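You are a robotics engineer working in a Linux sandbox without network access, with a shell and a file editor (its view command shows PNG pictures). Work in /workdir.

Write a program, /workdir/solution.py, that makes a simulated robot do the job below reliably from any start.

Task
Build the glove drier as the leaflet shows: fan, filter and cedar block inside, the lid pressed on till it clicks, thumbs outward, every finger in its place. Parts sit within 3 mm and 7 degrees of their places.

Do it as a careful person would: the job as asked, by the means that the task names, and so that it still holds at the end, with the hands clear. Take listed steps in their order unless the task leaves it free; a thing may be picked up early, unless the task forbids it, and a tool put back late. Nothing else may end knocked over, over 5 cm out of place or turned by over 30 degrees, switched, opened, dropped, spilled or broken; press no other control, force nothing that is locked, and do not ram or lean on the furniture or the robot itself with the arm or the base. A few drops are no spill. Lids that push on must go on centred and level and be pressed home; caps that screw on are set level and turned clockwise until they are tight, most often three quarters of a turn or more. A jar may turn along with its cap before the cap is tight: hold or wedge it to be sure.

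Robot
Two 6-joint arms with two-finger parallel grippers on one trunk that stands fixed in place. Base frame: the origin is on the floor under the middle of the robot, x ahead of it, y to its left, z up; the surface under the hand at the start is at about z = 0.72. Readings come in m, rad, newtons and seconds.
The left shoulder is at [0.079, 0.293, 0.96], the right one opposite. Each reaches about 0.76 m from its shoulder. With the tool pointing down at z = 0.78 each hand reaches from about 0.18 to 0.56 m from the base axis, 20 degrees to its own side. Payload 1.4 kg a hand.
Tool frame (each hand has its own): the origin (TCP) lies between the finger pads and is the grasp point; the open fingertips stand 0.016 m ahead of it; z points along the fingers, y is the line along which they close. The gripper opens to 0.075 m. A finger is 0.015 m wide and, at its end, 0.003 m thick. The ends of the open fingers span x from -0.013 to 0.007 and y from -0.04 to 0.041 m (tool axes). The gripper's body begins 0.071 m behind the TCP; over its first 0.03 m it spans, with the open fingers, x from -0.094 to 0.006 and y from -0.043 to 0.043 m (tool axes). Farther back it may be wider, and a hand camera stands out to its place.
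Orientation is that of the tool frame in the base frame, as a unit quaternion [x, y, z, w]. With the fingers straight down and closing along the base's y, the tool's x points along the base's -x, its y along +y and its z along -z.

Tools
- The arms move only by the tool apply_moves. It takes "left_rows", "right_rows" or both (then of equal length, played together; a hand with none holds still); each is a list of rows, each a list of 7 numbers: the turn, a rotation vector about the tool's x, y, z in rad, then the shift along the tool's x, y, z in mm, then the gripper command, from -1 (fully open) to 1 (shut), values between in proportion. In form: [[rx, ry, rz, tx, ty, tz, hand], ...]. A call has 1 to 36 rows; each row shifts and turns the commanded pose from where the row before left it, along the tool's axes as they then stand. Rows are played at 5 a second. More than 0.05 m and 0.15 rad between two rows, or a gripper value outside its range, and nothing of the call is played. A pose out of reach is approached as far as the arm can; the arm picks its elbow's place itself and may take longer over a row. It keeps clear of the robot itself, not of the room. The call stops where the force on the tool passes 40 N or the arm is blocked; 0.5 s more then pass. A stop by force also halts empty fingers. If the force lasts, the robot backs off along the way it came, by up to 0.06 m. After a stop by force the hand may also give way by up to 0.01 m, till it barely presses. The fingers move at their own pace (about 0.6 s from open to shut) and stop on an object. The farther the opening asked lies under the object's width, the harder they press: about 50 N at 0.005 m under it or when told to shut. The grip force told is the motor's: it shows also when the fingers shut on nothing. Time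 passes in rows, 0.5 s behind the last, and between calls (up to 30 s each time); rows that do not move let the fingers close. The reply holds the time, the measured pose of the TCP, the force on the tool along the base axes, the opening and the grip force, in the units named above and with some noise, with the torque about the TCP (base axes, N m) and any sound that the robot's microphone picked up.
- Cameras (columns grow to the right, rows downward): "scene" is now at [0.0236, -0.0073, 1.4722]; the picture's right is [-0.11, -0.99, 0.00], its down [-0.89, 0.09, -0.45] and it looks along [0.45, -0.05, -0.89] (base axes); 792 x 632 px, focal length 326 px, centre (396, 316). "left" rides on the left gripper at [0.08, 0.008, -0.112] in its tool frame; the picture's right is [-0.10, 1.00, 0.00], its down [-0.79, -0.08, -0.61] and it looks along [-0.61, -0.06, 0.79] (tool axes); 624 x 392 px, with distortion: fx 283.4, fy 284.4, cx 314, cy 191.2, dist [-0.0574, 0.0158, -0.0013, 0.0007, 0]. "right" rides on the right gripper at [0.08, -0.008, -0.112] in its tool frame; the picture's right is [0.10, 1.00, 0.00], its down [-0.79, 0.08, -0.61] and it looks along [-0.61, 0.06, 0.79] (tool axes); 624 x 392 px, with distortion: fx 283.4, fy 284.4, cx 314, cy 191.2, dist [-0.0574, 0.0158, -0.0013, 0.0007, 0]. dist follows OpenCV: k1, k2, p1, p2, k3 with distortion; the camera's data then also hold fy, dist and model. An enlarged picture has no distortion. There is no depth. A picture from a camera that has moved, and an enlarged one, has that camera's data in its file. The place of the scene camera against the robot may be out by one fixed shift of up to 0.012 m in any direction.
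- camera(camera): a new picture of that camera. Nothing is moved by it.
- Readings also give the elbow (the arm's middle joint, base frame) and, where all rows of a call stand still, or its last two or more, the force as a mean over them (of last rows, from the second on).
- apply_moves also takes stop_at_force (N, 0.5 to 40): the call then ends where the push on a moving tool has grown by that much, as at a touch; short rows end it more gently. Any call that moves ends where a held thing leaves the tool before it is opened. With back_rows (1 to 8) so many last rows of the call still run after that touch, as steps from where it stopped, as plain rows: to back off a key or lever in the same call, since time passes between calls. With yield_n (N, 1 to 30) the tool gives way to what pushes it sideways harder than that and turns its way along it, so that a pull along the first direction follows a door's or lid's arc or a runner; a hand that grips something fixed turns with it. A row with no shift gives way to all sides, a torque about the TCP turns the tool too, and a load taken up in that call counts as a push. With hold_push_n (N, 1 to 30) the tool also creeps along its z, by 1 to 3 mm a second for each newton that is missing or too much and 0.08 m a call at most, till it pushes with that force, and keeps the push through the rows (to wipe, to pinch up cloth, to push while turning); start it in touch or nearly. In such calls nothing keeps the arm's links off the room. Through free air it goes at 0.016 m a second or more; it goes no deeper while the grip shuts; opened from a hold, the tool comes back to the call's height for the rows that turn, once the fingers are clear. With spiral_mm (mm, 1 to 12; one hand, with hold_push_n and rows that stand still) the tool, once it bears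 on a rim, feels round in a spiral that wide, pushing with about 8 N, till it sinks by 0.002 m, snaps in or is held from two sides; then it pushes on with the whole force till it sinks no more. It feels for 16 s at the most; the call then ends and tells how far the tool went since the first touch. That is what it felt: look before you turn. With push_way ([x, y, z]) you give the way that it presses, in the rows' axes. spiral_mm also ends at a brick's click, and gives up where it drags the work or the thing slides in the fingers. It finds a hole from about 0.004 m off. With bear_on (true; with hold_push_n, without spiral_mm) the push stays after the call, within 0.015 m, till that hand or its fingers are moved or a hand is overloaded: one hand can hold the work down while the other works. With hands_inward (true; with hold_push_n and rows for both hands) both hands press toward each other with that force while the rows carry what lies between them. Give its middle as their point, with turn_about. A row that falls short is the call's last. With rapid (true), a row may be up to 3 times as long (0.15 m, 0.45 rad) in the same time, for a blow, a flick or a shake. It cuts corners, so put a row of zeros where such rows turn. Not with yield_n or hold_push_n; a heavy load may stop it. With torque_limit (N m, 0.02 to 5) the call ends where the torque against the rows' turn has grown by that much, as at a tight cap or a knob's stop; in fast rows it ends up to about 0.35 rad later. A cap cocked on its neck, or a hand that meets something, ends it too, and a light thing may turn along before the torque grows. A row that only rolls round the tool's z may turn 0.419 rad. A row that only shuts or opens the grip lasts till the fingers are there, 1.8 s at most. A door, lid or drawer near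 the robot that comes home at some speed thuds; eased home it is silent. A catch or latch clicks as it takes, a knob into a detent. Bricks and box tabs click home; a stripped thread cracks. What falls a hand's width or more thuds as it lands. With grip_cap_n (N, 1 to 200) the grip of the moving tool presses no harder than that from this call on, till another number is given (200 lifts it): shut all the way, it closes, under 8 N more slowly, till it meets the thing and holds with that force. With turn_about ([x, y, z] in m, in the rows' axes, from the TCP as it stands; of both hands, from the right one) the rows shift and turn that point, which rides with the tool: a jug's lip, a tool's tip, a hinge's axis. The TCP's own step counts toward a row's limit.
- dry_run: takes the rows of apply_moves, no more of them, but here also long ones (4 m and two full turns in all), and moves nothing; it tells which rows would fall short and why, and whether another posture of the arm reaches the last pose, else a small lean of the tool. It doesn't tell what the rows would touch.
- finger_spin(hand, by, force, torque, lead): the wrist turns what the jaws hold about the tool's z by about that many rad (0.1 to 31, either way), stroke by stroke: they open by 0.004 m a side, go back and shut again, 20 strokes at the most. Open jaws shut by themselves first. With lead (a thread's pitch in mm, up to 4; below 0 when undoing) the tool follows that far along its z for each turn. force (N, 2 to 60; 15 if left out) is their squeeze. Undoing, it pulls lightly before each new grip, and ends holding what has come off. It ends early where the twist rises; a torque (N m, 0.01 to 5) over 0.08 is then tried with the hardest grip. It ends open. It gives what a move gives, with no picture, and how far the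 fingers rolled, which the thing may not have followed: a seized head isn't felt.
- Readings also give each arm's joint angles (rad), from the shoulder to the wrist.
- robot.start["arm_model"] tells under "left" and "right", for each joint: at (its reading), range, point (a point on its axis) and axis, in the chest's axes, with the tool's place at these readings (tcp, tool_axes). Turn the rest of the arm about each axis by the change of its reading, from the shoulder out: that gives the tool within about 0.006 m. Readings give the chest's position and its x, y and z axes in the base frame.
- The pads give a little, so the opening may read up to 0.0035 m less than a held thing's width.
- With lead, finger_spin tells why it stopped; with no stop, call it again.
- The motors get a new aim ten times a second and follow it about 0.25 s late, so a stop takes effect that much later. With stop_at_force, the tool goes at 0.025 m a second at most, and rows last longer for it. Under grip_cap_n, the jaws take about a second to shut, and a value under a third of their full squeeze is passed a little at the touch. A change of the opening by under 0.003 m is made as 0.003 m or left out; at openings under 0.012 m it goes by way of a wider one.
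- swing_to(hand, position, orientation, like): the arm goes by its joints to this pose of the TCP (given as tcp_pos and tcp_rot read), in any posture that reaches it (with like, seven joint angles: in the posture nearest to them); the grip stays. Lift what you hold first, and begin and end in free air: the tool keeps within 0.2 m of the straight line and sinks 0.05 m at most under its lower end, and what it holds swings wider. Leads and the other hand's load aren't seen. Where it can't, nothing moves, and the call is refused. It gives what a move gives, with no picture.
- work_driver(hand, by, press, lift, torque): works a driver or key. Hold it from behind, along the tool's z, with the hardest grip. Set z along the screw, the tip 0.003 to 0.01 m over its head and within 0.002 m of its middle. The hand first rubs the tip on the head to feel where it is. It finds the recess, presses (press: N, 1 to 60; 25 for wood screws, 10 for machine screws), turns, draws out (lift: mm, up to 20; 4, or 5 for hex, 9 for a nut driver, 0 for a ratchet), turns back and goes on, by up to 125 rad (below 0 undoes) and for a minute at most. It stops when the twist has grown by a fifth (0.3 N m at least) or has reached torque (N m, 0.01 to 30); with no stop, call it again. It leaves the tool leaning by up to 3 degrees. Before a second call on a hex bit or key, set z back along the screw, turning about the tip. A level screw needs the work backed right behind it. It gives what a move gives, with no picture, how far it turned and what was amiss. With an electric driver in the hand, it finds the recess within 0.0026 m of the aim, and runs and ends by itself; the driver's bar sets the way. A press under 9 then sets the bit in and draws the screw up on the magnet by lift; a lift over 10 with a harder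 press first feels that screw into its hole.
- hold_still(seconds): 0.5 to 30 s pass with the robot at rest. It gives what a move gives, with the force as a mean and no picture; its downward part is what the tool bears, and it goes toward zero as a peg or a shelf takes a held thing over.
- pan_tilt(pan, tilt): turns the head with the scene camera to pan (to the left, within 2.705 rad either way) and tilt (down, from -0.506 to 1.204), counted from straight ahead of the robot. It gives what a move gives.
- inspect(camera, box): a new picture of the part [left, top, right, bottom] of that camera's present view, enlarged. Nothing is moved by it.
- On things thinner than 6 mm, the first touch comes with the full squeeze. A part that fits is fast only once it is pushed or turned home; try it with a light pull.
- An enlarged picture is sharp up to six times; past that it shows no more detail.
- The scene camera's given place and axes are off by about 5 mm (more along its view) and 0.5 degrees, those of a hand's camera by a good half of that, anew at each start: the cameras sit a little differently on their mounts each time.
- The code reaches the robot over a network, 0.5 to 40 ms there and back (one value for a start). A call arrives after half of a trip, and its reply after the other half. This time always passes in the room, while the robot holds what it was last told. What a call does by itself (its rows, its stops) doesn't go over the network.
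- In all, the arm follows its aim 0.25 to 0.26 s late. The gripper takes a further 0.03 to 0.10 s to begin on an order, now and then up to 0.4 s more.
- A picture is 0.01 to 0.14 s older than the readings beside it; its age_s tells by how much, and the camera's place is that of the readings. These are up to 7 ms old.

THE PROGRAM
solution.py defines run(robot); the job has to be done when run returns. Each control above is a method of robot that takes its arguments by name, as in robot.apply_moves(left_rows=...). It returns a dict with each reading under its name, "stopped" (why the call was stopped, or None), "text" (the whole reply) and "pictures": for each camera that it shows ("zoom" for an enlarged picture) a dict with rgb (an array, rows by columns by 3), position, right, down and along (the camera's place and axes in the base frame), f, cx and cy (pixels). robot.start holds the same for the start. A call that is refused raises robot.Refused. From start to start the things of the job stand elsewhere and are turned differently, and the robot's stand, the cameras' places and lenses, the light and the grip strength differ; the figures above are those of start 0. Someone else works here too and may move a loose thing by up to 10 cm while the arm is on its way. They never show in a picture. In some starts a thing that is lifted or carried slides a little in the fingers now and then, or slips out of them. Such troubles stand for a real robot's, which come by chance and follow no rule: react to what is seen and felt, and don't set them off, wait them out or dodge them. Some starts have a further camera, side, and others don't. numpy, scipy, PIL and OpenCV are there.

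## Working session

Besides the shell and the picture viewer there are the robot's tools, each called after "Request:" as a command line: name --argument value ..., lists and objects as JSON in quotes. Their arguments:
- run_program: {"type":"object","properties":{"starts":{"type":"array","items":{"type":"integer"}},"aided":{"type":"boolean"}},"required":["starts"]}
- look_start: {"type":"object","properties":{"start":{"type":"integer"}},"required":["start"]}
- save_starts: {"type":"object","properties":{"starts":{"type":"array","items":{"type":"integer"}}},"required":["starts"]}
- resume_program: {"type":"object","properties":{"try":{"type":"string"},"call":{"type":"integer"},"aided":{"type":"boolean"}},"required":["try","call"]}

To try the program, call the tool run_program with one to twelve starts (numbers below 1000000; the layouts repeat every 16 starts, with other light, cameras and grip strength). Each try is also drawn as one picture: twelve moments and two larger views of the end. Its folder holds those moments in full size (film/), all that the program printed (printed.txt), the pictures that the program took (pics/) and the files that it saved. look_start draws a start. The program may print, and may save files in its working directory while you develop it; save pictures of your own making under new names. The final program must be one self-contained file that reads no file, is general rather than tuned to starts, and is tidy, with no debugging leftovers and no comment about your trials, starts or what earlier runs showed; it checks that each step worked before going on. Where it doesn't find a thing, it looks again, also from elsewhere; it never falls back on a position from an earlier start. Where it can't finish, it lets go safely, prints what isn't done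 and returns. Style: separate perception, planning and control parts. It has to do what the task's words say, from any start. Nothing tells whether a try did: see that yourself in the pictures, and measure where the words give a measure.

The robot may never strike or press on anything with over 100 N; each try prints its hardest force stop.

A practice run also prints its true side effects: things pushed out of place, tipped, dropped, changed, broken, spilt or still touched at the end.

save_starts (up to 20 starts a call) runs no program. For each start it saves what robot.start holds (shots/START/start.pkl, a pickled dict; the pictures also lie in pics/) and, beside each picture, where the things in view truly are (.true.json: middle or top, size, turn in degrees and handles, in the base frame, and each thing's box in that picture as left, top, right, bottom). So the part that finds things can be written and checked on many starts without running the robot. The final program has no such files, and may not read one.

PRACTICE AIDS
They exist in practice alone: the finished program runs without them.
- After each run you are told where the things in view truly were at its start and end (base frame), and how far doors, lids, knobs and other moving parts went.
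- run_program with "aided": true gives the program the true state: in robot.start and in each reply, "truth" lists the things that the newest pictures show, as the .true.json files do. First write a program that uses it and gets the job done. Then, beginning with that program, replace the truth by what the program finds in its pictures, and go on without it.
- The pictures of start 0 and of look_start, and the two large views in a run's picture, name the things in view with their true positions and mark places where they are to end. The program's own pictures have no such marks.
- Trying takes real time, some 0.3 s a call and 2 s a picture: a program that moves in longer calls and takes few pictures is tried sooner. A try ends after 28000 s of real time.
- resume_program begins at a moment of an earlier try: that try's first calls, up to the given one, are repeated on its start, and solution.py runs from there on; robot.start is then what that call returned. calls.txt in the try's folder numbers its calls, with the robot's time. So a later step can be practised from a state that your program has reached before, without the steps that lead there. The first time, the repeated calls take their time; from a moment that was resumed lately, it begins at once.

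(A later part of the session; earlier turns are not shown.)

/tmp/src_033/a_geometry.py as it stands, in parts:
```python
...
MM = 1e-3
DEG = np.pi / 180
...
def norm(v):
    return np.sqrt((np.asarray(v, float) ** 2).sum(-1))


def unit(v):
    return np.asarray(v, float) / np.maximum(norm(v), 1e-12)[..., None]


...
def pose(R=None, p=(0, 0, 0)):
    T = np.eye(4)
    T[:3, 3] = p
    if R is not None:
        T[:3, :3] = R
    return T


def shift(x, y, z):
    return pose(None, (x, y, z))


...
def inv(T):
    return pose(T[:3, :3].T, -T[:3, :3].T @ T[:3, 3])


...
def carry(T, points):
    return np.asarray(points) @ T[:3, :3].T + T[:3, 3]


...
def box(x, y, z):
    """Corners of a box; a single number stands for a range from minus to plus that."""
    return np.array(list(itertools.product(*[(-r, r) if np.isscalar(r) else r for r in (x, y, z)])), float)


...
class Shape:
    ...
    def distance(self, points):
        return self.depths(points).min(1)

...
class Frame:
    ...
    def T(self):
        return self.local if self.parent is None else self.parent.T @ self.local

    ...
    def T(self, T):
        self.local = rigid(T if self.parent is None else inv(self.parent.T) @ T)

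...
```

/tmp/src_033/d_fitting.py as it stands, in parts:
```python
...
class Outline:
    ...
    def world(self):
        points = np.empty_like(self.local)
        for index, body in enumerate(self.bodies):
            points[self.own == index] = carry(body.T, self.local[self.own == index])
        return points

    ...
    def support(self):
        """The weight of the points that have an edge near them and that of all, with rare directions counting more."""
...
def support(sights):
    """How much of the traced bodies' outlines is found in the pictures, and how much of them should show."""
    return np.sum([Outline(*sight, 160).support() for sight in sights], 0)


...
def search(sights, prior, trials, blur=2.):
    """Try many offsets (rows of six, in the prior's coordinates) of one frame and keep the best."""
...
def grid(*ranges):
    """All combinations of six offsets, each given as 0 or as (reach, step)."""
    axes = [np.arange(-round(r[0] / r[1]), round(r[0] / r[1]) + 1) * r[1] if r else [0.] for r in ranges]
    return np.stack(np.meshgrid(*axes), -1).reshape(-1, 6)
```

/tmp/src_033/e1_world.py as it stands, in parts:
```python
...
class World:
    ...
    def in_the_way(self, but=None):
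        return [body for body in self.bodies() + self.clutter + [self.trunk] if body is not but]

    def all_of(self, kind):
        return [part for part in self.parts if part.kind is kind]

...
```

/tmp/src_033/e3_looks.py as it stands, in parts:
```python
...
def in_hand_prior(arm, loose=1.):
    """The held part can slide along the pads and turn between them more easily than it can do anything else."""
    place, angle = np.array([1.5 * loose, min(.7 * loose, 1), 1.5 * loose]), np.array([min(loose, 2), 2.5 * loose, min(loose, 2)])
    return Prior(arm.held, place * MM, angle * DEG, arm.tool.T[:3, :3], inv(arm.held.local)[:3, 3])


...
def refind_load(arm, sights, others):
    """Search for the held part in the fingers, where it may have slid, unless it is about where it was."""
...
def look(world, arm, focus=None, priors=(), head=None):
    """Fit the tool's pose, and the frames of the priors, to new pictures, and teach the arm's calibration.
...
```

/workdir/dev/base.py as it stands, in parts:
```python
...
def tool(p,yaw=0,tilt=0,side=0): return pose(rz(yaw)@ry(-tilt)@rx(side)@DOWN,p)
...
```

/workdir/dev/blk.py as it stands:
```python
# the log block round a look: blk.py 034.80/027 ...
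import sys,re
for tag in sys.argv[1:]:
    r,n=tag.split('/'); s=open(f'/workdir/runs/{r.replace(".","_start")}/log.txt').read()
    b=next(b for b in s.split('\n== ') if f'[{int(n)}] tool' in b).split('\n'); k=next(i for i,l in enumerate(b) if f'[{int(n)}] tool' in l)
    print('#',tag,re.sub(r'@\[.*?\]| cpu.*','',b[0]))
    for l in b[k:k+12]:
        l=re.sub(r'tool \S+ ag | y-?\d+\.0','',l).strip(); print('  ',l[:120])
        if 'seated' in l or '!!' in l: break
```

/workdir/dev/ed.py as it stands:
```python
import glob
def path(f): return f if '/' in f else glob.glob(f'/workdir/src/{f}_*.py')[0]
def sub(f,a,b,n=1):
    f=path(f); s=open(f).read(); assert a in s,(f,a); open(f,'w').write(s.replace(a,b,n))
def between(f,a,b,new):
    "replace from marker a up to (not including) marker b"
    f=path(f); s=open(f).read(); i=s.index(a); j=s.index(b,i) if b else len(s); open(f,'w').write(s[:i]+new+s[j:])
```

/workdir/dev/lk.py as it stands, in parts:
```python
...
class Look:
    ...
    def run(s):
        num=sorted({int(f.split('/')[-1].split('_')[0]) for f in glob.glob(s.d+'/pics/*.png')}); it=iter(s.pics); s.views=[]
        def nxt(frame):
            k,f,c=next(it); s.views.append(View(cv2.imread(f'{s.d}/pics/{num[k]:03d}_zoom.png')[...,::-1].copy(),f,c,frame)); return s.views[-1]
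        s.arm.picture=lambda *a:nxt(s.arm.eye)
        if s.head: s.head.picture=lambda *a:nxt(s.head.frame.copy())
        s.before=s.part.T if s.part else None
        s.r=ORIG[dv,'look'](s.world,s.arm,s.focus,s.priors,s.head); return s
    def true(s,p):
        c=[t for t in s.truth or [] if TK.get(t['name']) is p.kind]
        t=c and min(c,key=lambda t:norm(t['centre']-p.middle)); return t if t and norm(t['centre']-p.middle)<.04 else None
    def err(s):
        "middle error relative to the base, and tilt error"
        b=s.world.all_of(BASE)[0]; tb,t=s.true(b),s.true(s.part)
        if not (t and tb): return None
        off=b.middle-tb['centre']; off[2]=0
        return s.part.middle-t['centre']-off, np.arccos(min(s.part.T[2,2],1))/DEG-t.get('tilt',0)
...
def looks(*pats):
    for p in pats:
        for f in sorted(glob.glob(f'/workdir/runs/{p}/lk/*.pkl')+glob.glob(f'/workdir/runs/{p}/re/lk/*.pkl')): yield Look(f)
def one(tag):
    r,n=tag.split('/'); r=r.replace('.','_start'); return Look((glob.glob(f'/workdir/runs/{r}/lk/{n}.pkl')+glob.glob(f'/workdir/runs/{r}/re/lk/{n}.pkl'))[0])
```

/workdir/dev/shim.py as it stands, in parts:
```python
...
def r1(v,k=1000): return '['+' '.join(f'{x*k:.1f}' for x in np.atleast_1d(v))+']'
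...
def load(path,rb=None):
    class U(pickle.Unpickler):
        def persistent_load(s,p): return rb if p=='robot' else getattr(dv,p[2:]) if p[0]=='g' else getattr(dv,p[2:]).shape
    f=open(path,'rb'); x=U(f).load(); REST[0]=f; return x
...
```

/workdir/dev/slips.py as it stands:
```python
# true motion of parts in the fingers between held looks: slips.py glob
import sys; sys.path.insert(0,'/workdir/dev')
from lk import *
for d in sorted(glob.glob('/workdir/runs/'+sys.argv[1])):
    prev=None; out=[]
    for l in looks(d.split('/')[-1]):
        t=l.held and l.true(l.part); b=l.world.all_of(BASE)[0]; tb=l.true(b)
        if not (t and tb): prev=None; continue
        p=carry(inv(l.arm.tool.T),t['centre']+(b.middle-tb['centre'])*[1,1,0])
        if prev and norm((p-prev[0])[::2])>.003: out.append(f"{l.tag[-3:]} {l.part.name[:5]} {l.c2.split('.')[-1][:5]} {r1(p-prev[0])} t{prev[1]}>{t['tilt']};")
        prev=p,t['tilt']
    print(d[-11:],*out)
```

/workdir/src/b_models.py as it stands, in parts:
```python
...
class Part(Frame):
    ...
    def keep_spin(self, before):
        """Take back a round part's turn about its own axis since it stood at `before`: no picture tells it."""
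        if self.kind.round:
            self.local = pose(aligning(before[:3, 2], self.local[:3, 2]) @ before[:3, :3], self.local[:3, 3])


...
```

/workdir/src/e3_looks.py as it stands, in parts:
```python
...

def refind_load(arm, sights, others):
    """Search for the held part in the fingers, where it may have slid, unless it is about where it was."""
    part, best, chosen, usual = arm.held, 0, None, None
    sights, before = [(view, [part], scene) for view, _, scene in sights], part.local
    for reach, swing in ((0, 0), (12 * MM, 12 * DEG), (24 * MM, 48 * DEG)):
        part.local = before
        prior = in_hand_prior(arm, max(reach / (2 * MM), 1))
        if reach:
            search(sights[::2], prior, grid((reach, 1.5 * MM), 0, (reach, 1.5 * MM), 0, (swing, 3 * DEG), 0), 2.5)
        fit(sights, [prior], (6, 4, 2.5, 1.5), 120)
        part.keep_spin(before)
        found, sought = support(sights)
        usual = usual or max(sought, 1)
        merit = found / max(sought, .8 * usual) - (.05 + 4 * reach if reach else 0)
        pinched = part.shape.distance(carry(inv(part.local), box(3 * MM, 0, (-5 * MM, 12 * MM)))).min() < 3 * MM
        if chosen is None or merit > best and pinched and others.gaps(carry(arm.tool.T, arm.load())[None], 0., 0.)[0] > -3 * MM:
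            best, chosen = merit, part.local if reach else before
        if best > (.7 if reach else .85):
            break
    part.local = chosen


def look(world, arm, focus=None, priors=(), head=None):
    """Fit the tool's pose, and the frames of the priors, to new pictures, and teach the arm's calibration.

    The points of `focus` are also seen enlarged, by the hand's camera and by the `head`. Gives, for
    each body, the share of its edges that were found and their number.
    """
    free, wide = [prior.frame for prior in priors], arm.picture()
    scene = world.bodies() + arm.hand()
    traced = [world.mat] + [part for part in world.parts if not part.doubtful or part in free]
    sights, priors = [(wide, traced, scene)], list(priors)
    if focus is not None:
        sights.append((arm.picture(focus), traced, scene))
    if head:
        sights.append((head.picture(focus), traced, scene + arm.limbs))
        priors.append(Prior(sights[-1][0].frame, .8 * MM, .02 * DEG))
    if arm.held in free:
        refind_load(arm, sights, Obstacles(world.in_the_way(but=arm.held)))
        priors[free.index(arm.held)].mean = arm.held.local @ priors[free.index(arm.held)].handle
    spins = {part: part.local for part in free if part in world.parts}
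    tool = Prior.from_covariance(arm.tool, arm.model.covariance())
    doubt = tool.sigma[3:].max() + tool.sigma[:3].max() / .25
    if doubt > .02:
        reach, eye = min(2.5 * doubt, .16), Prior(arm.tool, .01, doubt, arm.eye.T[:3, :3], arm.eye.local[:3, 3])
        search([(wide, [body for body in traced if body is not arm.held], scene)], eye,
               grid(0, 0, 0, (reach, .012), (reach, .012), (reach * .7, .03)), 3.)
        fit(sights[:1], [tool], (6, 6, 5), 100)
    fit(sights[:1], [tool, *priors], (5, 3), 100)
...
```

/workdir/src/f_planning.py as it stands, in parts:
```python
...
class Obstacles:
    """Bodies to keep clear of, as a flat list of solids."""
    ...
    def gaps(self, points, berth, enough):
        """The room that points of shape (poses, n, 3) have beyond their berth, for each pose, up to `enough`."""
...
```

```bash
cd /workdir; python dev/slips.py '034_*' | cut -c1-900; cat > /tmp/t2.py <<'E'
import re,glob,numpy as np
for f in sorted(glob.glob('/workdir/runs/03[234]_*/log.txt')):
    bad=[]
    for l in open(f):
        m=re.search(r'\[(\d+)\] tool .*? ag (\S+) (\S+)/.*e-t\[(\S+) (\S+) (\S+)\]',l)
        if m:
            e=np.array([float(x) for x in m.groups()[3:]])
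            if np.linalg.norm(e)>5: bad.append(f"{m[1]}:{m[3]}:{np.linalg.norm(e):.0f}")
    print(f.split('/')[-2],*bad)
E
python /tmp/t2.py | cut -c1-400
```

```text
034_start80 026 cedar appro [3.1 -0.1 1.5] t0>3; 028 cedar see [-3.2 3.2 1.0] t3>4; 095 palm enter [-2.7 1.0 -2.5] t2>4;
034_start81 032 cedar line_ [-3.7 1.5 -0.9] t2>0; 067 wrist see [2.4 1.5 4.7] t1>2;
034_start82
034_start83 019 mediu see [3.7 -0.1 3.0] t1>2;
034_start84 023 cedar appro [1.1 0.9 4.5] t0>1; 273 littl line_ [3.0 2.3 1.9] t0>1;
034_start85 082 fan appro [-0.6 -3.7 7.2] t1>1; 083 fan appro [-3.2 5.0 -4.1] t1>1;
034_start86
034_start87 160 thumb line_ [-1.5 3.6 3.3] t2>0; 191 mediu appro [3.1 -0.5 -0.8] t90>0;
032_start65 158:0.69:49 159:0.87:48
032_start66 173:0.63:47 174:0.80:46
032_start67 17:0.73:18 18:0.56:18 19:0.70:19 20:0.62:17 21:0.82:17 22:0.95:17 23:0.91:17 24:0.53:17 25:0.57:17 26:0.70:17 27:0.62:17 28:0.64:17 29:0.60:17 30:0.74:17 31:0.59:17 32:0.72:17 33:0.75:17 34:0.78:17 35:0.78:17 36:0.79:18 37:0.98:17 38:0.86:18 39:0.83:18 40:0.81:17 41:0.90:16 42:0.93:16 43:0.77:16 44:0.79:16 45:0.88:17 46:0.85:17 47:0.83:18 48:0.65:18 49:0.65:18 50:0.66:18 51:0.70:16 52:
032_start68 166:0.57:49 167:0.82:48
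032_start69 13:0.49:12 14:0.34:8 163:0.56:48 164:0.88:49
032_start71 14:0.90:18 15:0.88:18 16:0.52:18 19:0.79:18 20:0.82:18 21:0.44:18 22:0.55:21 23:0.51:22 24:0.85:18 25:0.84:18 26:0.76:17 27:0.62:18 28:0.63:18 29:0.73:18 30:0.88:18 31:0.99:18 32:0.93:18 33:0.80:18 34:0.88:18 35:0.85:18 36:0.91:19 37:0.90:19 38:0.90:19 39:0.93:18 40:0.96:18 41:0.96:18 42:0.75:17 43:0.81:18 44:0.80:18 45:0.73:18 46:0.77:18 60:0.78:18 61:0.80:18 62:0.87:17 63:0.80:18 64:
032_start73 153:0.70:50 154:0.85:49
032_start74
033_start75 12:0.86:10 13:0.84:10 14:0.74:11 15:0.81:15 16:0.70:11 17:0.95:11 18:0.96:11 19:0.92:11 20:0.62:11 21:0.76:13 22:0.69:13 23:0.78:13 24:0.94:14 25:0.90:11 26:0.90:11 27:0.70:11 29:0.88:12 30:0.90:12 31:0.78:12 32:0.89:12 33:0.95:12 34:0.73:12 35:0.71:12 36:0.75:12 37:0.65:9 38:0.84:12 39:0.89:12 40:0.89:11 41:0.76:11 42:0.90:11 43:0.84:12 44:0.93:11 45:0.89:11 46:0.86:11 47:0.86:10 48:0
033_start76 13:0.88:6 14:0.87:6 15:0.68:7 16:0.66:7 17:0.90:7 23:0.94:9 24:0.92:9 25:0.78:9 26:0.71:7 27:0.67:6 28:0.60:7 29:0.68:6 30:0.67:7 31:0.76:7 32:0.96:7 33:0.97:10 34:0.90:10 35:0.74:9 37:0.90:7 38:0.87:7 39:0.74:7 40:0.76:6 41:0.76:7 42:0.70:7 43:0.78:6 51:0.96:7 52:0.97:7 53:0.91:7 57:0.80:9 58:0.75:9 59:0.48:9 60:0.70:9 61:0.73:8 62:0.62:9 63:0.69:8 64:0.29:10 65:0.83:7 66:0.68:7 67:0.
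033_start77 234:0.66:17 235:0.60:19 263:0.55:48 264:0.82:48
033_start79 14:0.94:9 15:0.90:9 16:0.70:9 18:0.75:7 19:0.77:7 20:0.88:7 31:0.75:6 32:0.65:6 33:0.42:6 34:0.64:7 35:0.64:6 36:0.52:7 37:0.88:7 38:0.92:9 39:0.91:9 40:0.83:9 42:0.88:9 43:0.88:9 44:0.27:9 45:0.83:9 46:0.91:9 47:0.80:10 48:0.78:10 49:0.72:10 50:0.68:9 51:0.82:10 52:0.90:9 53:0.92:10 54:0.81:10 55:0.88:10 56:0.88:10 57:0.94:11 58:0.92:11 59:0.88:11 60:0.95:10 65:0.88:8 66:0.88:8 67:0.7
034_start80 13:0.89:15 14:0.89:15 15:0.60:15 16:0.64:15 17:0.92:16 18:0.84:15 19:0.59:15 20:0.52:14 21:0.58:16 22:0.84:15 23:0.98:14 24:0.95:13 25:0.68:14 26:0.53:15 27:0.58:16 28:0.63:14 29:0.92:15 30:0.96:15 31:0.93:14 32:0.66:14 33:0.64:15 34:0.66:14 35:0.74:15 36:0.91:14 37:0.73:14 38:0.96:13 39:0.68:14 40:0.89:14 41:0.82:14 42:0.83:14 43:0.84:14 44:0.86:15 45:0.86:14 46:0.79:15 47:0.94:16 48:
034_start81
034_start82
034_start83 16:0.71:9 17:0.59:9 18:0.68:10 19:0.59:11 20:0.86:11 21:0.95:10 22:0.89:10 23:0.42:9 24:0.64:10 25:0.73:10 26:0.74:10 27:0.97:11 28:0.89:11 29:0.87:11 30:0.81:11 81:0.85:10 82:0.95:10 83:0.87:10 85:0.78:11 86:0.78:11 87:0.86:10 88:0.82:10 89:0.91:10 90:0.55:11 91:0.88:11 100:0.73:10 101:0.72:11 102:0.88:10 104:0.88:10 105:0.92:10 106:0.91:11 107:0.88:11 108:0.80:10 109:0.81:10 110:0.76
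034_start84 149:0.47:19 150:0.55:18 151:0.60:18 152:0.59:18 153:0.60:17 154:0.59:18 155:0.56:18 156:0.60:18 157:0.58:18 158:0.52:18 159:0.57:18 160:0.53:18 161:0.51:17 162:0.52:17 163:0.49:18 204:0.33:7 249:0.58:49 250:0.81:48
034_start85 251:0.63:50 252:0.88:49
034_start86 11:0.94:15 12:0.95:15 13:0.72:16 14:0.71:16 15:0.71:17 16:0.80:17 17:0.96:17 18:0.88:15 19:0.86:15 20:0.60:16 22:0.91:16 23:0.90:16 24:0.69:16 25:0.96:16 26:0.93:16 27:0.96:16 28:0.92:17 29:0.91:16 30:0.94:16 31:0.87:16 32:0.90:17 33:0.91:17 34:0.84:18 37:0.00:17 39:0.00:17 41:0.50:17 43:0.00:17 45:0.38:17 47:0.84:16 48:0.86:17 49:0.76:17 51:0.62:15 52:0.37:15 54:0.64:15 55:0.41:16 56:
034_start87 15:0.85:10 16:0.86:10 17:0.55:10 18:0.59:10 19:0.92:10 20:0.61:10 21:0.60:9 22:0.66:10 23:0.56:11 24:0.67:9 25:0.92:9 26:0.81:9 27:0.79:9 28:0.75:9 29:0.67:9 30:0.80:10 31:0.77:10 32:0.64:10 33:0.77:10 34:0.89:9 35:0.91:9 36:0.91:9 37:0.82:9 38:0.85:10 39:0.83:9 40:0.88:9 41:0.88:10 42:0.88:9 43:0.87:9 44:0.85:10 45:0.87:9 46:0.83:10 47:0.97:10 48:0.96:10 49:0.77:11 50:0.83:10 51:0.81:
```

```bash
cd /workdir; cat > dev/rf.py <<'E'
# refind regression: rf.py k n   (pretend that the held part has slid since it was last seen)
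import sys; sys.path.insert(0,'/workdir/dev')
from lk import *
import collections,time
k,n=int(sys.argv[1]),int(sys.argv[2]); rng=np.random.default_rng(1)
files=sorted(glob.glob('/workdir/runs/034_start8[0247]/lk/*.pkl')); rng.shuffle(files)
res=collections.defaultdict(list); done=0; t0=time.time()
for i,f in enumerate(files):
    r=np.random.default_rng(i)
    if i%2!=k: continue
    l=Look(f)
    if not l.held or l.c2.split('.')[-1] not in ('approach','work_on','see_load') and 'approach' not in l.c1+l.c2 and 'work_on' not in l.c1+l.c2: continue
    l.run(); good=l.part.local; share=l.r[l.part][0]
    if share<.6: continue
    l=Look(f); p,arm=l.part,l.arm; p.local=good
    down=-arm.tool.T[2,:3]*[1,0,1]; d=r.uniform(5,21)*MM; a=r.normal()*12*DEG*(r.random()<.5)
    way=unit(down) if r.random()<.7 and norm(down)>.3 else unit(r.normal(size=3)*[1,0,1])
    p.local=pose(rot(Y*a),-way*d)@good
    l.priors[0]=in_hand_prior(arm,1.)
    l.run(); e=norm(carry(p.local,p.shape.centre)-carry(good,p.shape.centre))/MM; an=np.arccos(min(p.local[:3,2]@good[:3,2],1))/DEG
    ok=e<2 and an<3; res[p.kind.name].append(ok)
    if not ok: print(l.tag,p.name,f'd{d/MM:.0f} a{a/DEG:.0f} way',np.round(way,1),f'err {e:.1f} {an:.1f} share {l.r[p][0]:.2f} (good {share:.2f})',flush=True)
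    done+=1
    if done>=n: break
print({k:f'{sum(v)}/{len(v)}' for k,v in res.items()},round(time.time()-t0))
E
python - <<'E'
import sys; sys.path.insert(0,'/workdir/dev')
from lk import *
import collections
print(collections.Counter((l.c1,l.c2) for l in looks('034_start82') if l.held))
E
(OMP_NUM_THREADS=1 python dev/rf.py 0 45 > /tmp/a0.txt 2>&1 &  OMP_NUM_THREADS=1 python dev/rf.py 1 45 > /tmp/a1.txt 2>&1; wait); cat /tmp/a0.txt /tmp/a1.txt
```

```text
Counter({('see_load', 'Builder.work_on'): 25, ('Fitting.see', 'Fitting.line_up'): 21, ('Fitting.see', 'Fitting.enter'): 20, ('Fitting.see', 'Placing.approach'): 19, ('Fitting.see', 'Slotting.enter'): 3, ('see_load', 'Placing.see'): 3, ('Fitting.see', 'Fitting.finish'): 3, ('see_load', 'Builder.set_down'): 2})
034.84/279 medium finger d20 a-0 way [-0.9  0.   0.4] err 18.9 0.3 share 0.24 (good 0.71)
034.80/131 long finger d11 a-14 way [0.4 0.  0.9] err 18.3 1.0 share 0.58 (good 0.71)
034.82/082 palm d8 a-0 way [0.1 0.  1. ] err 4.6 4.4 share 0.61 (good 0.81)
034.82/016 cedar block d20 a-2 way [0.2 0.  1. ] err 25.0 1.2 share 0.24 (good 0.73)
034.84/267 little finger d20 a-6 way [ 0. -0.  1.] err 4.0 17.4 share 0.71 (good 0.71)
034.87/085 wrist tube d20 a0 way [ 0.2 -0.   1. ] err 20.9 2.0 share 0.40 (good 0.74)
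034.84/272 little finger d19 a11 way [-0.9 -0.   0.5] err 9.2 29.3 share 0.70 (good 0.92)
034.84/246 medium finger d12 a11 way [ 0.5 -0.   0.9] err 9.5 1.2 share 0.50 (good 0.65)
034.84/297 long finger d14 a-0 way [-1.   0.  -0.3] err 8.6 1.0 share 0.67 (good 0.74)
034.87/209 long finger d7 a1 way [0.4 0.  0.9] err 8.4 0.2 share 0.64 (good 0.74)
034.84/097 wrist tube d20 a-18 way [ 0.1 -0.   1. ] err 26.8 18.0 share 0.46 (good 0.86)
034.84/271 little finger d16 a0 way [ 0.5 -0.   0.9] err 5.8 17.9 share 0.67 (good 0.88)
034.80/025 cedar block d12 a-0 way [0.4 0.  0.9] err 14.0 11.6 share 0.51 (good 0.68)
034.82/048 wrist tube d16 a-0 way [0.2 0.  1. ] err 15.6 0.9 share 0.41 (good 0.85)
034.82/112 little finger d14 a-0 way [ 0.4 -0.   0.9] err 15.8 13.8 share 0.43 (good 0.65)
034.87/178 little finger d9 a0 way [0. 0. 1.] err 6.0 1.1 share 0.48 (good 0.79)
034.87/126 medium finger d17 a10 way [ 0.6 -0.   0.8] err 9.2 0.0 share 0.55 (good 0.72)
034.87/105 thumb d19 a0 way [0.6 0.  0.8] err 19.7 0.8 share 0.36 (good 0.79)
034.87/210 long finger d9 a0 way [ 0.4 -0.   0.9] err 8.8 0.2 share 0.68 (good 0.81)
034.84/240 medium finger d14 a-1 way [0.4 0.  0.9] err 10.2 1.1 share 0.55 (good 0.61)
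{'medium finger': '2/6', 'long finger': '0/4', 'wrist tube': '4/7', 'palm': '5/6', 'fan': '2/2', 'lid': '5/5', 'cedar block': '0/2', 'little finger': '4/9', 'filter': '1/1', 'thumb': '2/3'} 149
034.84/091 wrist tube d19 a-0 way [ 0.3 -0.   1. ] err 19.5 0.1 share 0.35 (good 0.88)
034.80/033 cedar block d12 a12 way [ 0.5 -0.   0.9] err 2.2 3.7 share 0.65 (good 0.64)
034.84/051 filter d19 a0 way [-0. -0.  1.] err 11.7 13.7 share 0.69 (good 0.78)
034.80/150 little finger d12 a-0 way [-0.2  0.   1. ] err 6.4 1.7 share 0.60 (good 0.73)
034.87/184 little finger d10 a0 way [ 0.7  0.  -0.7] err 8.6 2.5 share 0.82 (good 0.92)
034.80/032 cedar block d21 a-10 way [0.5 0.  0.9] err 3.8 6.0 share 0.68 (good 0.66)
034.87/138 long finger d11 a-0 way [ 0.9 -0.  -0.4] err 9.3 4.6 share 0.46 (good 0.74)
034.84/116 palm d13 a-2 way [ 0.6  0.  -0.8] err 7.6 1.9 share 0.51 (good 0.71)
034.84/098 wrist tube d20 a0 way [ 0.1 -0.   1. ] err 21.0 1.0 share 0.38 (good 0.73)
034.80/170 long finger d13 a0 way [0.9 0.  0.5] err 34.3 12.3 share 0.44 (good 0.69)
034.84/221 palm d9 a-2 way [-0.4 -0.   0.9] err 2.3 0.4 share 0.61 (good 0.66)
034.84/298 long finger d16 a2 way [-0.1 -0.  -1. ] err 8.9 0.2 share 0.74 (good 0.68)
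034.84/254 long finger d7 a0 way [-0.2 -0.   1. ] err 2.8 3.2 share 0.70 (good 0.72)
034.87/137 long finger d8 a-22 way [0.4 0.  0.9] err 18.0 0.2 share 0.64 (good 0.75)
034.84/191 wrist tube d17 a0 way [0.6 0.  0.8] err 17.3 1.8 share 0.44 (good 0.63)
034.87/028 cedar block d15 a0 way [ 0.5 -0.   0.9] err 16.5 4.0 share 0.35 (good 0.75)
{'thumb': '3/3', 'wrist tube': '4/7', 'cedar block': '1/4', 'filter': '3/4', 'little finger': '4/6', 'fan': '2/2', 'long finger': '2/7', 'medium finger': '5/5', 'palm': '3/5', 'lid': '2/2'} 143
```

```bash
cd /workdir; ls -d runs/*/lk | wc -l; cat > dev/slips2.py <<'E'
# true slides: truth against the belief before a held look
import sys; sys.path.insert(0,'/workdir/dev')
from lk import *
for d in sorted(glob.glob('/workdir/runs/'+sys.argv[1])):
    out=[]; prev=None
    for f in sorted(glob.glob(d+'/lk/*.pkl')):
        try: l=Look(f)
        except Exception as e: break
        t=l.held and l.true(l.part); b=l.world.all_of(BASE)
        tb=b and l.true(b[0])
        if not (t and tb): prev=None; continue
        e=(t['centre']+(b[0].middle-tb['centre'])*[1,1,0]-l.part.middle); p=e@l.arm.tool.T[:3,:3]
        tilt=t.get('tilt',0)-np.arccos(min(l.part.T[2,2],1))/DEG
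        if (norm(p[::2])>.005 or abs(tilt)>6) and (prev is None or norm(p-prev)>.004): out.append(f"{l.tag[-3:]} {l.part.name[:5]} {l.c2.split('.')[-1][:5]} w{r1(e)} t{tilt:.0f};")
        prev=p
    if out: print(d[-11:],*out)
E
python dev/slips2.py '0[23]*' | cut -c1-700
```

```text
20
032_start67 040 filte work_ w[7.2 -4.7 -0.4] t6; 089 filte work_ w[2.1 0.5 0.1] t180;
032_start68 077 wrist appro w[-0.5 0.8 -5.6] t4;
032_start69 019 wrist set_d w[2.3 -4.4 -23.4] t-0;
032_start71 021 mediu work_ w[2.2 0.3 1.2] t-27; 116 mediu line_ w[-0.9 -49.0 -20.0] t-1; 117 mediu enter w[-1.7 -49.4 -11.1] t-2; 148 mediu work_ w[3.0 5.2 -0.4] t-0; 171 mediu work_ w[1.6 -0.7 -24.6] t-0;
033_start75 015 cedar set_d w[-0.5 -3.7 -11.1] t-0; 031 filte work_ w[0.2 1.0 0.1] t-12; 037 filte appro w[-3.3 1.3 -0.5] t179; 041 filte work_ w[-1.8 2.3 -1.3] t180; 083 wrist work_ w[5.7 -1.1 -0.5] t-0; 269 mediu set_d w[-7.2 -3.7 1.7] t1; 278 long  set_d w[0.9 -1.4 -15.8] t1;
033_start76 105 palm work_ w[-2.9 -0.0 -2.7] t10; 122 palm work_ w[3.8 3.6 2.5] t2;
033_start77 039 fan work_ w[-0.5 0.8 -0.1] t104; 130 wrist set_d w[-0.8 -1.3 -30.2] t-0; 234 long  set_d w[-0.9 0.1 -23.2] t0; 235 long  appro w[-0.6 0.9 -18.3] t-0;
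033_start79 026 cedar appro w[2.5 -0.1 0.8] t180; 030 cedar work_ w[4.0 1.2 0.8] t180; 031 cedar appro w[0.9 0.5 0.5] t179; 045 filte appro w[-4.2 3.2 -3.4] t-0;
034_start83 030 filte work_ w[3.3 -5.7 0.0] t-1;
034_start84 149 mediu work_ w[0.0 -0.2 -16.6] t-0;
034_start85 082 fan appro w[-3.8 0.9 -8.5] t0;
034_start86 129 palm work_ w[-1.7 0.3 -3.3] t9;
```

```bash
cd /workdir; cat > dev/rf2.py <<'E'
# merit profile along the fall direction about the true pose
import sys; sys.path.insert(0,'/workdir/dev')
from lk import *
import collections,time,dv
k,n=int(sys.argv[1]),int(sys.argv[2]); rng=np.random.default_rng(1)
files=sorted(glob.glob('/workdir/runs/034_start8[0247]/lk/*.pkl')); rng.shuffle(files)
done=0; t0=time.time(); out=[]
for i,f in enumerate(files):
    if i%2!=k: continue
    l=Look(f)
    if not l.held or not ('approach' in l.c2 or 'work_on' in l.c2) or l.part.kind in (LID,FAN): continue
    l.run(); p,arm=l.part,l.arm; good=p.local
    if l.r[p][0]<.6: continue
    # as in look(): tool not yet fitted
    l=Look(f); p,arm=l.part,l.arm; S=[]
    o=dv.refind_load
    def grab(arm,sights,others):
        sights=[(v,[p],sc) for v,_,sc in sights]; down=unit(-arm.tool.T[2,:3]*[1,0,1]); row=[]
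        for d in np.arange(-27,28,4.5):
            p.local=shift(*down*d*MM)@good; b=p.local
            fit(sights,[in_hand_prior(arm,2.)],(5,2.5,1.5),120); p.keep_spin(b)
            fo,so=support(sights); row.append(((p.middle-carry(arm.tool.T@good,p.shape.centre))@(arm.tool.T[:3,:3]@down)/MM,fo,so))
        S.append(np.array(row)); raise StopIteration
    dv.refind_load=grab
    try: l.run()
    except StopIteration: pass
    dv.refind_load=o; r=S[0]; m=r[:,1]/np.maximum(r[:,2],.8*r[6,2]); near=np.abs(r[:,0])<2.5
    a=m[near].max() if near.any() else 0; j=np.where(near,0,m).argmax()
    print(l.tag,l.part.name[:6],l.c2[-5:],f'{a:.2f} margin {a-m[j]:.2f} at {r[j,0]:.0f}',flush=True)
    done+=1
    if done>=n: break
print(round(time.time()-t0))
E
(OMP_NUM_THREADS=1 python dev/rf2.py 0 36 > /tmp/a0.txt 2>&1 &  OMP_NUM_THREADS=1 python dev/rf2.py 1 36 > /tmp/a1.txt 2>&1; wait); cat /tmp/a0.txt /tmp/a1.txt | sort -k6 -n | head -32; tail -1 /tmp/a0.txt
```

```text
034.80/040 filter roach 0.00 margin -0.81 at 3
034.80/032 cedar  rk_on 0.76 margin -0.01 at -4
034.80/068 wrist  roach 0.91 margin 0.00 at -3
034.80/131 long f rk_on 0.78 margin 0.12 at -9
034.80/150 little roach 0.79 margin -0.00 at 4
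034.80/170 long f rk_on 0.69 margin 0.06 at -10
034.82/187 long f rk_on 0.81 margin 0.18 at -10
034.84/254 long f roach 0.66 margin 0.08 at 9
034.84/297 long f rk_on 0.77 margin 0.13 at -9
034.84/298 long f roach 0.63 margin 0.01 at 8
034.87/137 long f rk_on 0.80 margin 0.13 at -10
034.87/138 long f roach 0.75 margin 0.09 at 8
034.87/209 long f rk_on 0.74 margin 0.11 at -26
034.87/210 long f roach 0.83 margin 0.16 at 8
86
89
034.84/267 little rk_on 0.73 margin 0.04 at -3
034.82/112 little rk_on 0.64 margin 0.09 at 5
034.84/052 filter roach 0.87 margin 0.09 at -5
034.84/051 filter rk_on 0.84 margin 0.10 at -4
034.84/271 little rk_on 0.88 margin 0.10 at -6
034.82/022 filter rk_on 0.69 margin 0.12 at 17
034.84/246 medium rk_on 0.70 margin 0.14 at -9
034.84/240 medium roach 0.72 margin 0.15 at 27
034.80/033 cedar  roach 0.65 margin 0.16 at -4
034.80/067 wrist  rk_on 0.86 margin 0.17 at 7
034.82/160 medium rk_on 0.69 margin 0.17 at 18
034.87/126 medium rk_on 0.78 margin 0.19 at -10
034.87/098 palm rk_on 0.78 margin 0.20 at -5
034.80/124 medium rk_on 0.81 margin 0.22 at 7
034.84/221 palm rk_on 0.64 margin 0.22 at 4
034.80/142 thumb rk_on 0.70 margin 0.24 at -7
89
```

```bash
cd /workdir; cp -r src /tmp/src_034; cat > /tmp/e.py <<'E'
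import sys; sys.path.insert(0,'/workdir/dev')
from ed import *
between('e3','def refind_load','def look(','''def refind_load(arm, sights, others, leeway):
    """Search for the held part in the fingers, where it may have slid or turned, unless it is about where it was.

    The less `leeway` it is thought to have had since it was last seen, the better another pose has to fit.
    """
    part, before, toll = arm.held, arm.held.local, .05 * 1.5 * MM / leeway
    sights, downhill, found = [(view, [part], scene) for view, _, scene in sights], unit(-arm.tool.T[2, :3] * [1, 0, 1]), []

    def attempt(start, toll, reach=0., swing=0.):
        part.local = start
        prior = in_hand_prior(arm, max(reach / (2 * MM), 2 if toll else 1))
        if reach:
            search(sights[::2], prior, grid((reach, 1.5 * MM), 0, (reach, 1.5 * MM), 0, (swing, 3 * DEG), 0), 2.5)
        fit(sights, [prior], (6, 3, 1.5), 120)
        part.keep_spin(before)
        seen, sought = support(sights)
        pinched = part.shape.distance(carry(inv(part.local), box(3 * MM, 0, (-5 * MM, 13 * MM)))).min() < 3 * MM
        if not found or pinched and others.gaps(carry(arm.tool.T, arm.load())[None], 0., 0.)[0] > -3 * MM:
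            found.append((seen / max(sought, .8 * found[0][2] if found else 1) - toll, part.local if toll else before, sought))
        return max(found, key=lambda entry: entry[0])[:2]

    merit, best = attempt(before, 0)
    for slide in np.r_[-9:-4:4.5, 4.5:32:4.5] * MM if merit < .9 - 2 * toll else ():
        merit, best = attempt(shift(*downhill * slide) @ before, toll + abs(slide))
    for reach, swing, enough in ((12 * MM, 15 * DEG, .8), (24 * MM, 48 * DEG, .65)):
        if merit < enough:
            merit, best = attempt(best, toll + 3 * reach, reach, swing)
    part.local = best


''')
sub('e3','''        refind_load(arm, sights, Obstacles(world.in_the_way(but=arm.held)))
        priors[free.index(arm.held)].mean = arm.held.local @ priors[free.index(arm.held)].handle
''','''        load = priors[free.index(arm.held)]
        refind_load(arm, sights, Obstacles(world.in_the_way(but=arm.held)), load.sigma[0])
        load.mean = arm.held.local @ load.handle
''')
E
python /tmp/e.py; grep -n "def unit" -A4 src/a_geometry.py; (OMP_NUM_THREADS=1 python dev/rf.py 0 45 > /tmp/a0.txt 2>&1 &  OMP_NUM_THREADS=1 python dev/rf.py 1 45 > /tmp/a1.txt 2>&1; wait); cat /tmp/a0.txt /tmp/a1.txt
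```

```text
31:def unit(v):
32-    return np.asarray(v, float) / np.maximum(norm(v), 1e-12)[..., None]
33-
34-
35-def rot(vector):
034.80/142 thumb d21 a-0 way [-0.1 -0.   1. ] err 2.3 6.2 share 0.64 (good 0.73)
{'medium finger': '7/7', 'long finger': '4/4', 'wrist tube': '7/7', 'palm': '6/6', 'fan': '2/2', 'lid': '4/4', 'cedar block': '2/2', 'little finger': '9/9', 'filter': '1/1', 'thumb': '2/3'} 153
034.80/150 little finger d12 a-0 way [-0.2  0.   1. ] err 3.5 1.0 share 0.72 (good 0.73)
034.80/032 cedar block d21 a-10 way [0.5 0.  0.9] err 3.7 6.1 share 0.69 (good 0.66)
034.87/138 long finger d11 a-0 way [ 0.9 -0.  -0.4] err 9.3 4.6 share 0.46 (good 0.74)
034.80/124 medium finger d10 a-17 way [-0.3 -0.   1. ] err 11.0 27.1 share 0.89 (good 0.70)
034.84/116 palm d13 a-2 way [ 0.6  0.  -0.8] err 7.6 1.9 share 0.51 (good 0.71)
034.84/221 palm d9 a-2 way [-0.4 -0.   0.9] err 2.3 0.4 share 0.61 (good 0.66)
034.84/298 long finger d16 a2 way [-0.1 -0.  -1. ] err 20.5 0.6 share 0.76 (good 0.68)
{'thumb': '3/3', 'wrist tube': '7/7', 'cedar block': '3/4', 'filter': '4/4', 'little finger': '5/6', 'fan': '2/2', 'long finger': '5/7', 'medium finger': '4/5', 'palm': '3/5', 'lid': '2/2'} 152
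```

```bash
cd /workdir; cat > dev/rf3.py <<'E'
# replay held looks; list those far from the truth: rf3.py k globs
import sys; sys.path.insert(0,'/workdir/dev')
from lk import *
import time
k=int(sys.argv[1]); E=[]; t0=time.time()
for i,f in enumerate(f for g in sys.argv[2:] for f in sorted(glob.glob(f'/workdir/runs/{g}/lk/*.pkl'))):
    if i%2!=k: continue
    l=Look(f)
    if not l.held: continue
    e0=l.err(); l.run(); e=l.err(); mv=norm(carry(l.before,l.part.shape.centre)-l.part.middle)/MM
    if e is None:
        if mv>5: print(l.tag,l.part.name[:6],l.c2[-6:],f'moved {mv:.0f} no truth, share {l.r[l.part][0]:.2f}',flush=True)
        continue
    E.append(norm(e[0]))
    if norm(e[0])>4*MM or 4<abs(e[1])<170: print(l.tag,l.part.name[:6],l.c2[-6:],'before',r1(e0[0]) if e0 else None,'after',r1(e[0]),f'tilt {e[1]:.0f} share {l.r[l.part][0]:.2f}',flush=True)
print(len(E),np.percentile(E,(50,90))/MM,round(time.time()-t0))
E
(OMP_NUM_THREADS=1 python dev/rf3.py 0 '034_start8[047]' > /tmp/a0.txt 2>&1 &  OMP_NUM_THREADS=1 python dev/rf3.py 1 '034_start8[047]' > /tmp/a1.txt 2>&1; wait); cat /tmp/a0.txt /tmp/a1.txt | sort
```

```text
034.80/027 cedar  t_down before [4.6 2.9 -0.5] after [-0.3 -1.4 -3.8] tilt -1 share 0.58
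034.84/047 filter ng.see before [0.4 0.4 0.3] after [-1.2 2.4 -6.1] tilt 8 share 0.80
034.84/154 medium ine_up before [1.6 2.1 17.8] after [1.5 2.3 17.8] tilt -0 share 0.59
034.84/157 medium ine_up before [1.7 3.8 18.7] after [-0.6 -0.8 -9.3] tilt -1 share 0.74
034.84/160 medium ine_up before [2.0 4.8 17.6] after [2.0 4.4 17.3] tilt -1 share 0.53
034.84/200 wrist  ork_on before [-0.6 0.7 -0.4] after [1.0 -0.6 -0.9] tilt 5 share 0.87
034.84/201 wrist  proach before [1.6 -0.7 -1.7] after [3.0 -0.0 -1.9] tilt -4 share 0.79
034.84/202 wrist  ine_up before [1.8 1.1 -1.4] after [2.2 0.2 -1.7] tilt -5 share 0.77
034.87/144 thumb ork_on before [-2.2 -0.5 0.6] after [-2.0 -0.4 0.0] tilt 4 share 0.53
034.87/145 thumb ng.see before [-1.3 -0.6 0.8] after [-1.5 -0.9 1.0] tilt 5 share 0.56
143 [1.1689 2.3504] 231
149 [1.3158 2.3537] 236
```

```bash
cd /workdir; cat > /tmp/t1.py <<'E'
import sys; sys.path.insert(0,'/workdir/dev')
from lk import *
import dv
osup=dv.support
def sup(s):
    r=osup(s); p=s[0][1][0]; print('   sup',np.round(r),round(r[0]/r[1],2),r1(p.local[:3,3]),round(np.arccos(p.T[2,2])/DEG)); return r
dv.support=sup
for t in ('034.84/047','034.80/027'):
    l=one(t).run(); print(t,l.err())
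E
python /tmp/t1.py; python dev/blk.py 034.84/046 | head -5
```

```text
   sup [316. 482.] 0.66 [-16.5 0.5 20.6] 1
   sup [317. 474.] 0.67 [-16.5 0.8 20.3] 0
   sup [314. 470.] 0.67 [-16.5 0.7 20.4] 0
   sup [328. 483.] 0.68 [-17.0 0.7 25.6] 5
   sup [348. 485.] 0.72 [-17.9 1.2 29.6] 6
   sup [320. 488.] 0.66 [-26.6 1.2 34.6] 0
   sup [312. 464.] 0.67 [-29.4 1.3 37.4] 4
   sup [321. 445.] 0.72 [-33.5 1.3 40.4] 3
   sup [222. 355.] 0.63 [-33.1 2.5 39.9] 2
   sup [196. 362.] 0.54 [-30.7 2.7 46.6] 3
   sup [378. 545.] 0.69 [-19.6 0.9 31.1] 16
034.84/047 (array([-0.0012,  0.0024, -0.0061]), np.float64(7.630595232921177))
   sup [284. 532.] 0.53 [8.8 0.1 23.4] 1
   sup [169. 534.] 0.32 [6.2 -0.3 15.1] 2
   sup [319. 516.] 0.62 [10.2 0.1 23.3] 5
   sup [295. 532.] 0.55 [8.7 0.3 23.8] 1
   sup [144. 557.] 0.26 [13.8 -0.3 32.8] 2
   sup [140. 547.] 0.26 [13.1 0.1 34.5] 1
   sup [ 82. 534.] 0.15 [13.7 -1.2 42.3] 5
   sup [ 78. 547.] 0.14 [15.2 -2.1 46.1] 6
   sup [ 62. 539.] 0.12 [13.7 -1.8 49.6] 8
   sup [ 38. 507.] 0.08 [20.5 0.0 51.2] 3
   sup [291. 532.] 0.55 [8.8 0.1 23.5] 1
   sup [171. 327.] 0.52 [-20.3 -0.0 25.5] 3
034.80/027 (array([-0.0003, -0.0014, -0.0038]), np.float64(-1.409559399593849))
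# 034.84/046 filter t=438 filter right z[0.6 0.0 -0.8] y[-0.0 -1.0 -0.0] STOP[299.2 -350.1 729.0][0.0 0.0 1.0]
   [46] 0.71 0.51/320 d 0.9/0.6  e-t[-1.2 -0.9 -0.4] t90
   [47] 0.73 0.70/320 d 1.6/0.8 p[1.7 0.4 21.7] r[-0.4 0.2 0.5] e-t[-1.2 0.1 1.7] t1
   [48] 0.81 1.00/288 d 0.9/0.6  e-t[-1.1 -0.4 0.2] t0
   confirms palm True 0.48 1.0
```

```bash
cd /workdir; python - <<'E'
import sys; sys.path.insert(0,'/workdir/dev')
from ed import *
sub('e3','.05 * 1.5 * MM / leeway','.07 * 1.5 * MM / leeway')
E
awk '/\[162\] tool/,/\[175\] tool/' runs/034_start84/log.txt | sed -E 's/tool [^ ]+ ag //; s/ cpu.*//' | cut -c1-200 | head -70
```

```text
   [162] 0.80 0.52/320 d 0.1/0.1 p[-5.5 -10.2 28.1] r[-2.0 0.2 -0.4] e-t[2.6 4.8 16.3] y-39.0 t15
!! t=1407 left index finger: the left index finger doesn't enter its seat
   [163] 0.57 0.49/320 d 0.3/0.2 p[-7.7 -14.9 52.2] r[-1.8 0.2 -0.3] e-t[1.3 4.4 17.1] y-39.0 t15
  DROP medium finger rel [-53.0 147.6 227.2]
!! t=1422 freeing the left hand: injected drop
  confirms thumb False 0.01 1.0
  confirms wrist tube True 0.23 0.47
  confirms little finger False 0.0 1.0
  confirms palm False 0.08 0.89
  confirms medium finger False 0.0 1.0
!! t=1429 the thumb isn't where it was
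!! t=1429 the little finger isn't where it was
!! t=1429 the palm isn't where it was
!! t=1429 the medium finger isn't where it was
  TRUE drier palm [420.3 36.1 859.0] rel [-0.0 86.0 130.8] tilt 0
  TRUE little finger tube [419.3 -13.9 907.0] rel [-1.0 36.0 178.8] tilt 0
  TRUE medium finger tube [419.3 10.1 914.0] rel [-1.0 60.0 185.8] tilt 0
  TRUE medium finger tube [340.3 154.1 737.0] rel [-80.0 204.0 8.8] tilt 90
  TRUE thumb tube [420.3 86.1 882.0] rel [-0.0 136.0 153.8] tilt 0
  over thumb 0.42 [496.2 103.4 753.0] tilt 0 little finger 0.47 [518.8 -21.4 754.0] tilt 0 medium finger 0.62 [339.7 153.2 738.4] tilt 93 medium finger 0.37 [521.7 12.6 761.9] tilt 11 palm 0.39 [450.1
   [164] 0.71
  closer [496.2 103.4 753.0] thumb ->
   [165] 0.76
  closer [518.8 -21.4 754.0] little finger ->
   [166] 0.72
  closer [339.7 153.2 738.4] medium finger -> medium finger? 0.59 [339.9 153.9 737.0] tilt 90 e-t[-1.1 -0.1 0.0] y37.0 t90
   [167] 0.74
  closer [521.7 12.6 761.9] medium finger ->
   [168] 0.87
  closer [450.1 25.4 831.2] palm ->
   [169] 0.66
  closer [339.9 153.9 737.0] medium finger -> medium finger? 0.61 [339.5 154.2 737.0] tilt 90 e-t[-1.5 0.2 0.0] y37.0 t90
   [170] 0.47
  closer [519.2 39.8 739.0] ->
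   [171] 0.53
  closer [459.3 99.8 739.0] ->
   [172] 0.47
  closer [519.2 9.8 739.0] ->
   [173] 0.60
  closer [549.3 99.8 730.0] ->
!! t=1568 left palm: it can't be found
  confirms wrist tube False 0.23 1.0
!! t=1576 the wrist tube isn't where it was
  TRUE wrist tube [423.1 23.8 809.0] rel [-1.0 72.0 80.8] tilt 0
  TRUE drier palm [422.1 36.8 859.0] rel [-2.0 85.0 130.8] tilt 0
  TRUE little finger tube [424.1 -13.2 907.0] rel [-0.0 35.0 178.8] tilt 0
  TRUE medium finger tube [423.1 10.8 914.0] rel [-1.0 59.0 185.8] tilt 0
  TRUE thumb tube [421.1 86.8 882.0] rel [-3.0 135.0 153.8] tilt 0
  over thumb 0.44 [504.6 106.6 754.6] tilt 14 little finger 0.48 [522.9 -19.8 754.0] tilt 0 medium finger 0.39 [542.8 14.4 737.0] tilt 90 palm 0.39 [481.7 33.0 743.0] tilt 90
   [174] 0.63
  closer [504.6 106.6 754.6] thumb ->
   [175] 0.75
```

```bash
cd /workdir; grep -n -E '^!!|DROP|confirms|over |closer' runs/034_start86/log.txt | sed -E 's/ e-t.*//' | cut -c1-190 | head -60; ls runs/034_start86/ov | head -80 | tr '\n' ' '
```

```text
10:  closer [592.8 -116.3 753.0] thumb -> thumb 0.70 [592.0 -115.5 753.0] tilt 0 
12:  closer [593.8 422.5 768.2] palm -> palm 0.81 [592.8 422.1 767.1] tilt 0
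28:  DROP filter rel [-45.6 -198.4 98.4]
29:!! t=208 filter: injected drop
31:  over filter 0.82 [439.0 -191.5 744.0] tilt 0
33:  closer [439.0 -191.5 744.0] filter -> filter 0.86 [438.4 -191.5 744.0] tilt 0
51:  DROP fan rel [-6.7 92.6 93.7]
52:!! t=321 fan: injected drop
53:  confirms cedar block False 0.04 0.97
54:!! t=328 the cedar block isn't where it was
57:  over fan 0.61 [463.5 90.5 766.3] tilt 102
59:  closer [463.5 90.5 766.3] fan -> fan 0.53 [464.6 94.7 772.0] tilt 15
61:  closer [465.6 95.5 747.0] -> cedar block 0.82 [486.5 92.9 748.9] tilt 0
64:!! t=383 cedar block: the cedar block isn't seen where it was
66:  closer [486.5 92.9 748.9] cedar block -> cedar block 0.95 [486.3 93.2 748.7] tilt 1
69:!! t=414 cedar block: the cedar block isn't seen where it was
71:  closer [486.3 93.2 748.7] cedar block -> cedar block 0.96 [486.4 93.2 748.6] tilt 1
74:!! t=447 cedar block: the cedar block isn't seen where it was
76:  closer [486.4 93.2 748.6] cedar block -> cedar block 0.96 [486.4 93.3 748.6] tilt 1
79:!! t=479 cedar block: the cedar block isn't seen where it was
81:  closer [486.4 93.3 748.6] cedar block -> cedar block 0.96 [486.4 93.2 748.5] tilt 1
84:!! t=512 cedar block: the cedar block isn't seen where it was
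86:  closer [486.4 93.2 748.5] cedar block -> cedar block 0.96 [486.2 93.1 748.8] tilt 1
87:!! SKIP cedar block the cedar block couldn't be fitted
92:  DROP fan rel [0.4 25.4 90.6]
93:!! t=560 fan: injected drop
95:  over fan 0.47 [486.2 35.4 749.0] tilt 0
97:  closer [486.2 35.4 749.0] fan -> fan 0.85 [483.9 33.2 761.3] tilt 31
101:!! t=600 fan: the fan isn't seen where it was
103:  closer [483.4 33.3 762.6] fan -> fan 0.77 [484.5 34.2 761.6] tilt 30
120:!! t=701 lid: the drier isn't seen where it was
122:!! t=706 freeing the left hand: there is nowhere to put the lid as it is held
123:  over lid 0.87 [427.4 364.2 770.2] tilt 11
125:  closer [427.4 364.2 770.2] lid -> lid 0.82 [425.1 363.8 770.2] tilt 11 
126:  confirms medium finger False 0.0 0.72
127:  confirms palm False 0.17 0.68
128:!! t=736 the medium finger isn't where it was
129:!! t=736 the palm isn't where it was
132:  over medium finger 0.58 [395.5 465.7 731.9] tilt 100 palm 0.69 [591.2 417.8 768.9] tilt 8
134:  closer [395.5 465.7 731.9] medium finger -> medium finger 0.62 [392.8 465.1 734.1] tilt 102
136:  closer [591.2 417.8 768.9] palm -> palm 0.77 [588.4 418.1 768.0] tilt 8
142:!! t=797 lid: the drier isn't seen where it was
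144:!! t=802 freeing the left hand: there is nowhere to put the lid as it is held
145:  over lid 0.63 [432.1 368.6 758.7] tilt 13
147:  closer [432.1 368.6 758.7] lid -> lid 0.84 [432.5 369.0 756.8] tilt 13 
148:  confirms palm False 0.0 1.0
149:!! t=830 the palm isn't where it was
151:  over palm 0.73 [651.3 396.6 734.0] tilt 90
153:  closer [651.3 396.6 734.0] palm -> palm 0.68 [652.0 396.1 734.0] tilt 90
159:!! t=872 lid: the drier isn't seen where it was
161:!! t=877 freeing the left hand: there is nowhere to put the lid as it is held
162:  over lid 0.85 [426.6 365.1 752.4] tilt 7
164:  closer [426.6 365.1 752.4] lid -> lid 0.83 [426.8 365.7 751.5] tilt 7 
165:  confirms medium finger False 0.28 1.0
166:!! t=905 the medium finger isn't where it was
168:  over medium finger 0.59 [397.0 465.6 731.9] tilt 99
170:  closer [397.0 465.6 731.9] medium finger -> medium finger 0.63 [395.8 465.7 732.2] tilt 100
196:  DROP wrist tube rel [-149.0 -155.6 128.4]
197:!! t=1042 right wrist tube: injected drop
198:  confirms little finger False 0.0 1.0
001.jpg 002.jpg 003.jpg 004.jpg 005.jpg 006.jpg 007.jpg 008.jpg 009.jpg 009c.jpg 009c.pkl 010.jpg 010c.jpg 010c.pkl 010s.jpg 011.jpg 012.jpg 013.jpg 014.jpg 015.jpg 016.jpg 017.jpg 017s.jpg 018.jpg 019.jpg 020.jpg 020s.pkl 021.jpg 021c.jpg 021c.pkl 021s.jpg 022.jpg 023.jpg 024.jpg 025.jpg 026.jpg 027.jpg 028.jpg 029.jpg 030.jpg 031.jpg 031s.jpg 032.jpg 033.jpg 034.jpg 034s.pkl 035.jpg 035c.jpg 035c.pkl 036.jpg 036c.jpg 036c.pkl 036s.jpg 037.jpg 038.jpg 038c.jpg 038c.pkl 038s.jpg 039.jpg 040.jpg 040c.jpg 040c.pkl 040s.jpg 041.jpg 042.jpg 042c.jpg 042c.pkl 042s.jpg 043.jpg 044.jpg 044c.jpg 044c.pkl 044s.jpg 045.jpg 046.jpg 046c.jpg 046c.pkl 046s.jpg 047.jpg 048.jpg 
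```

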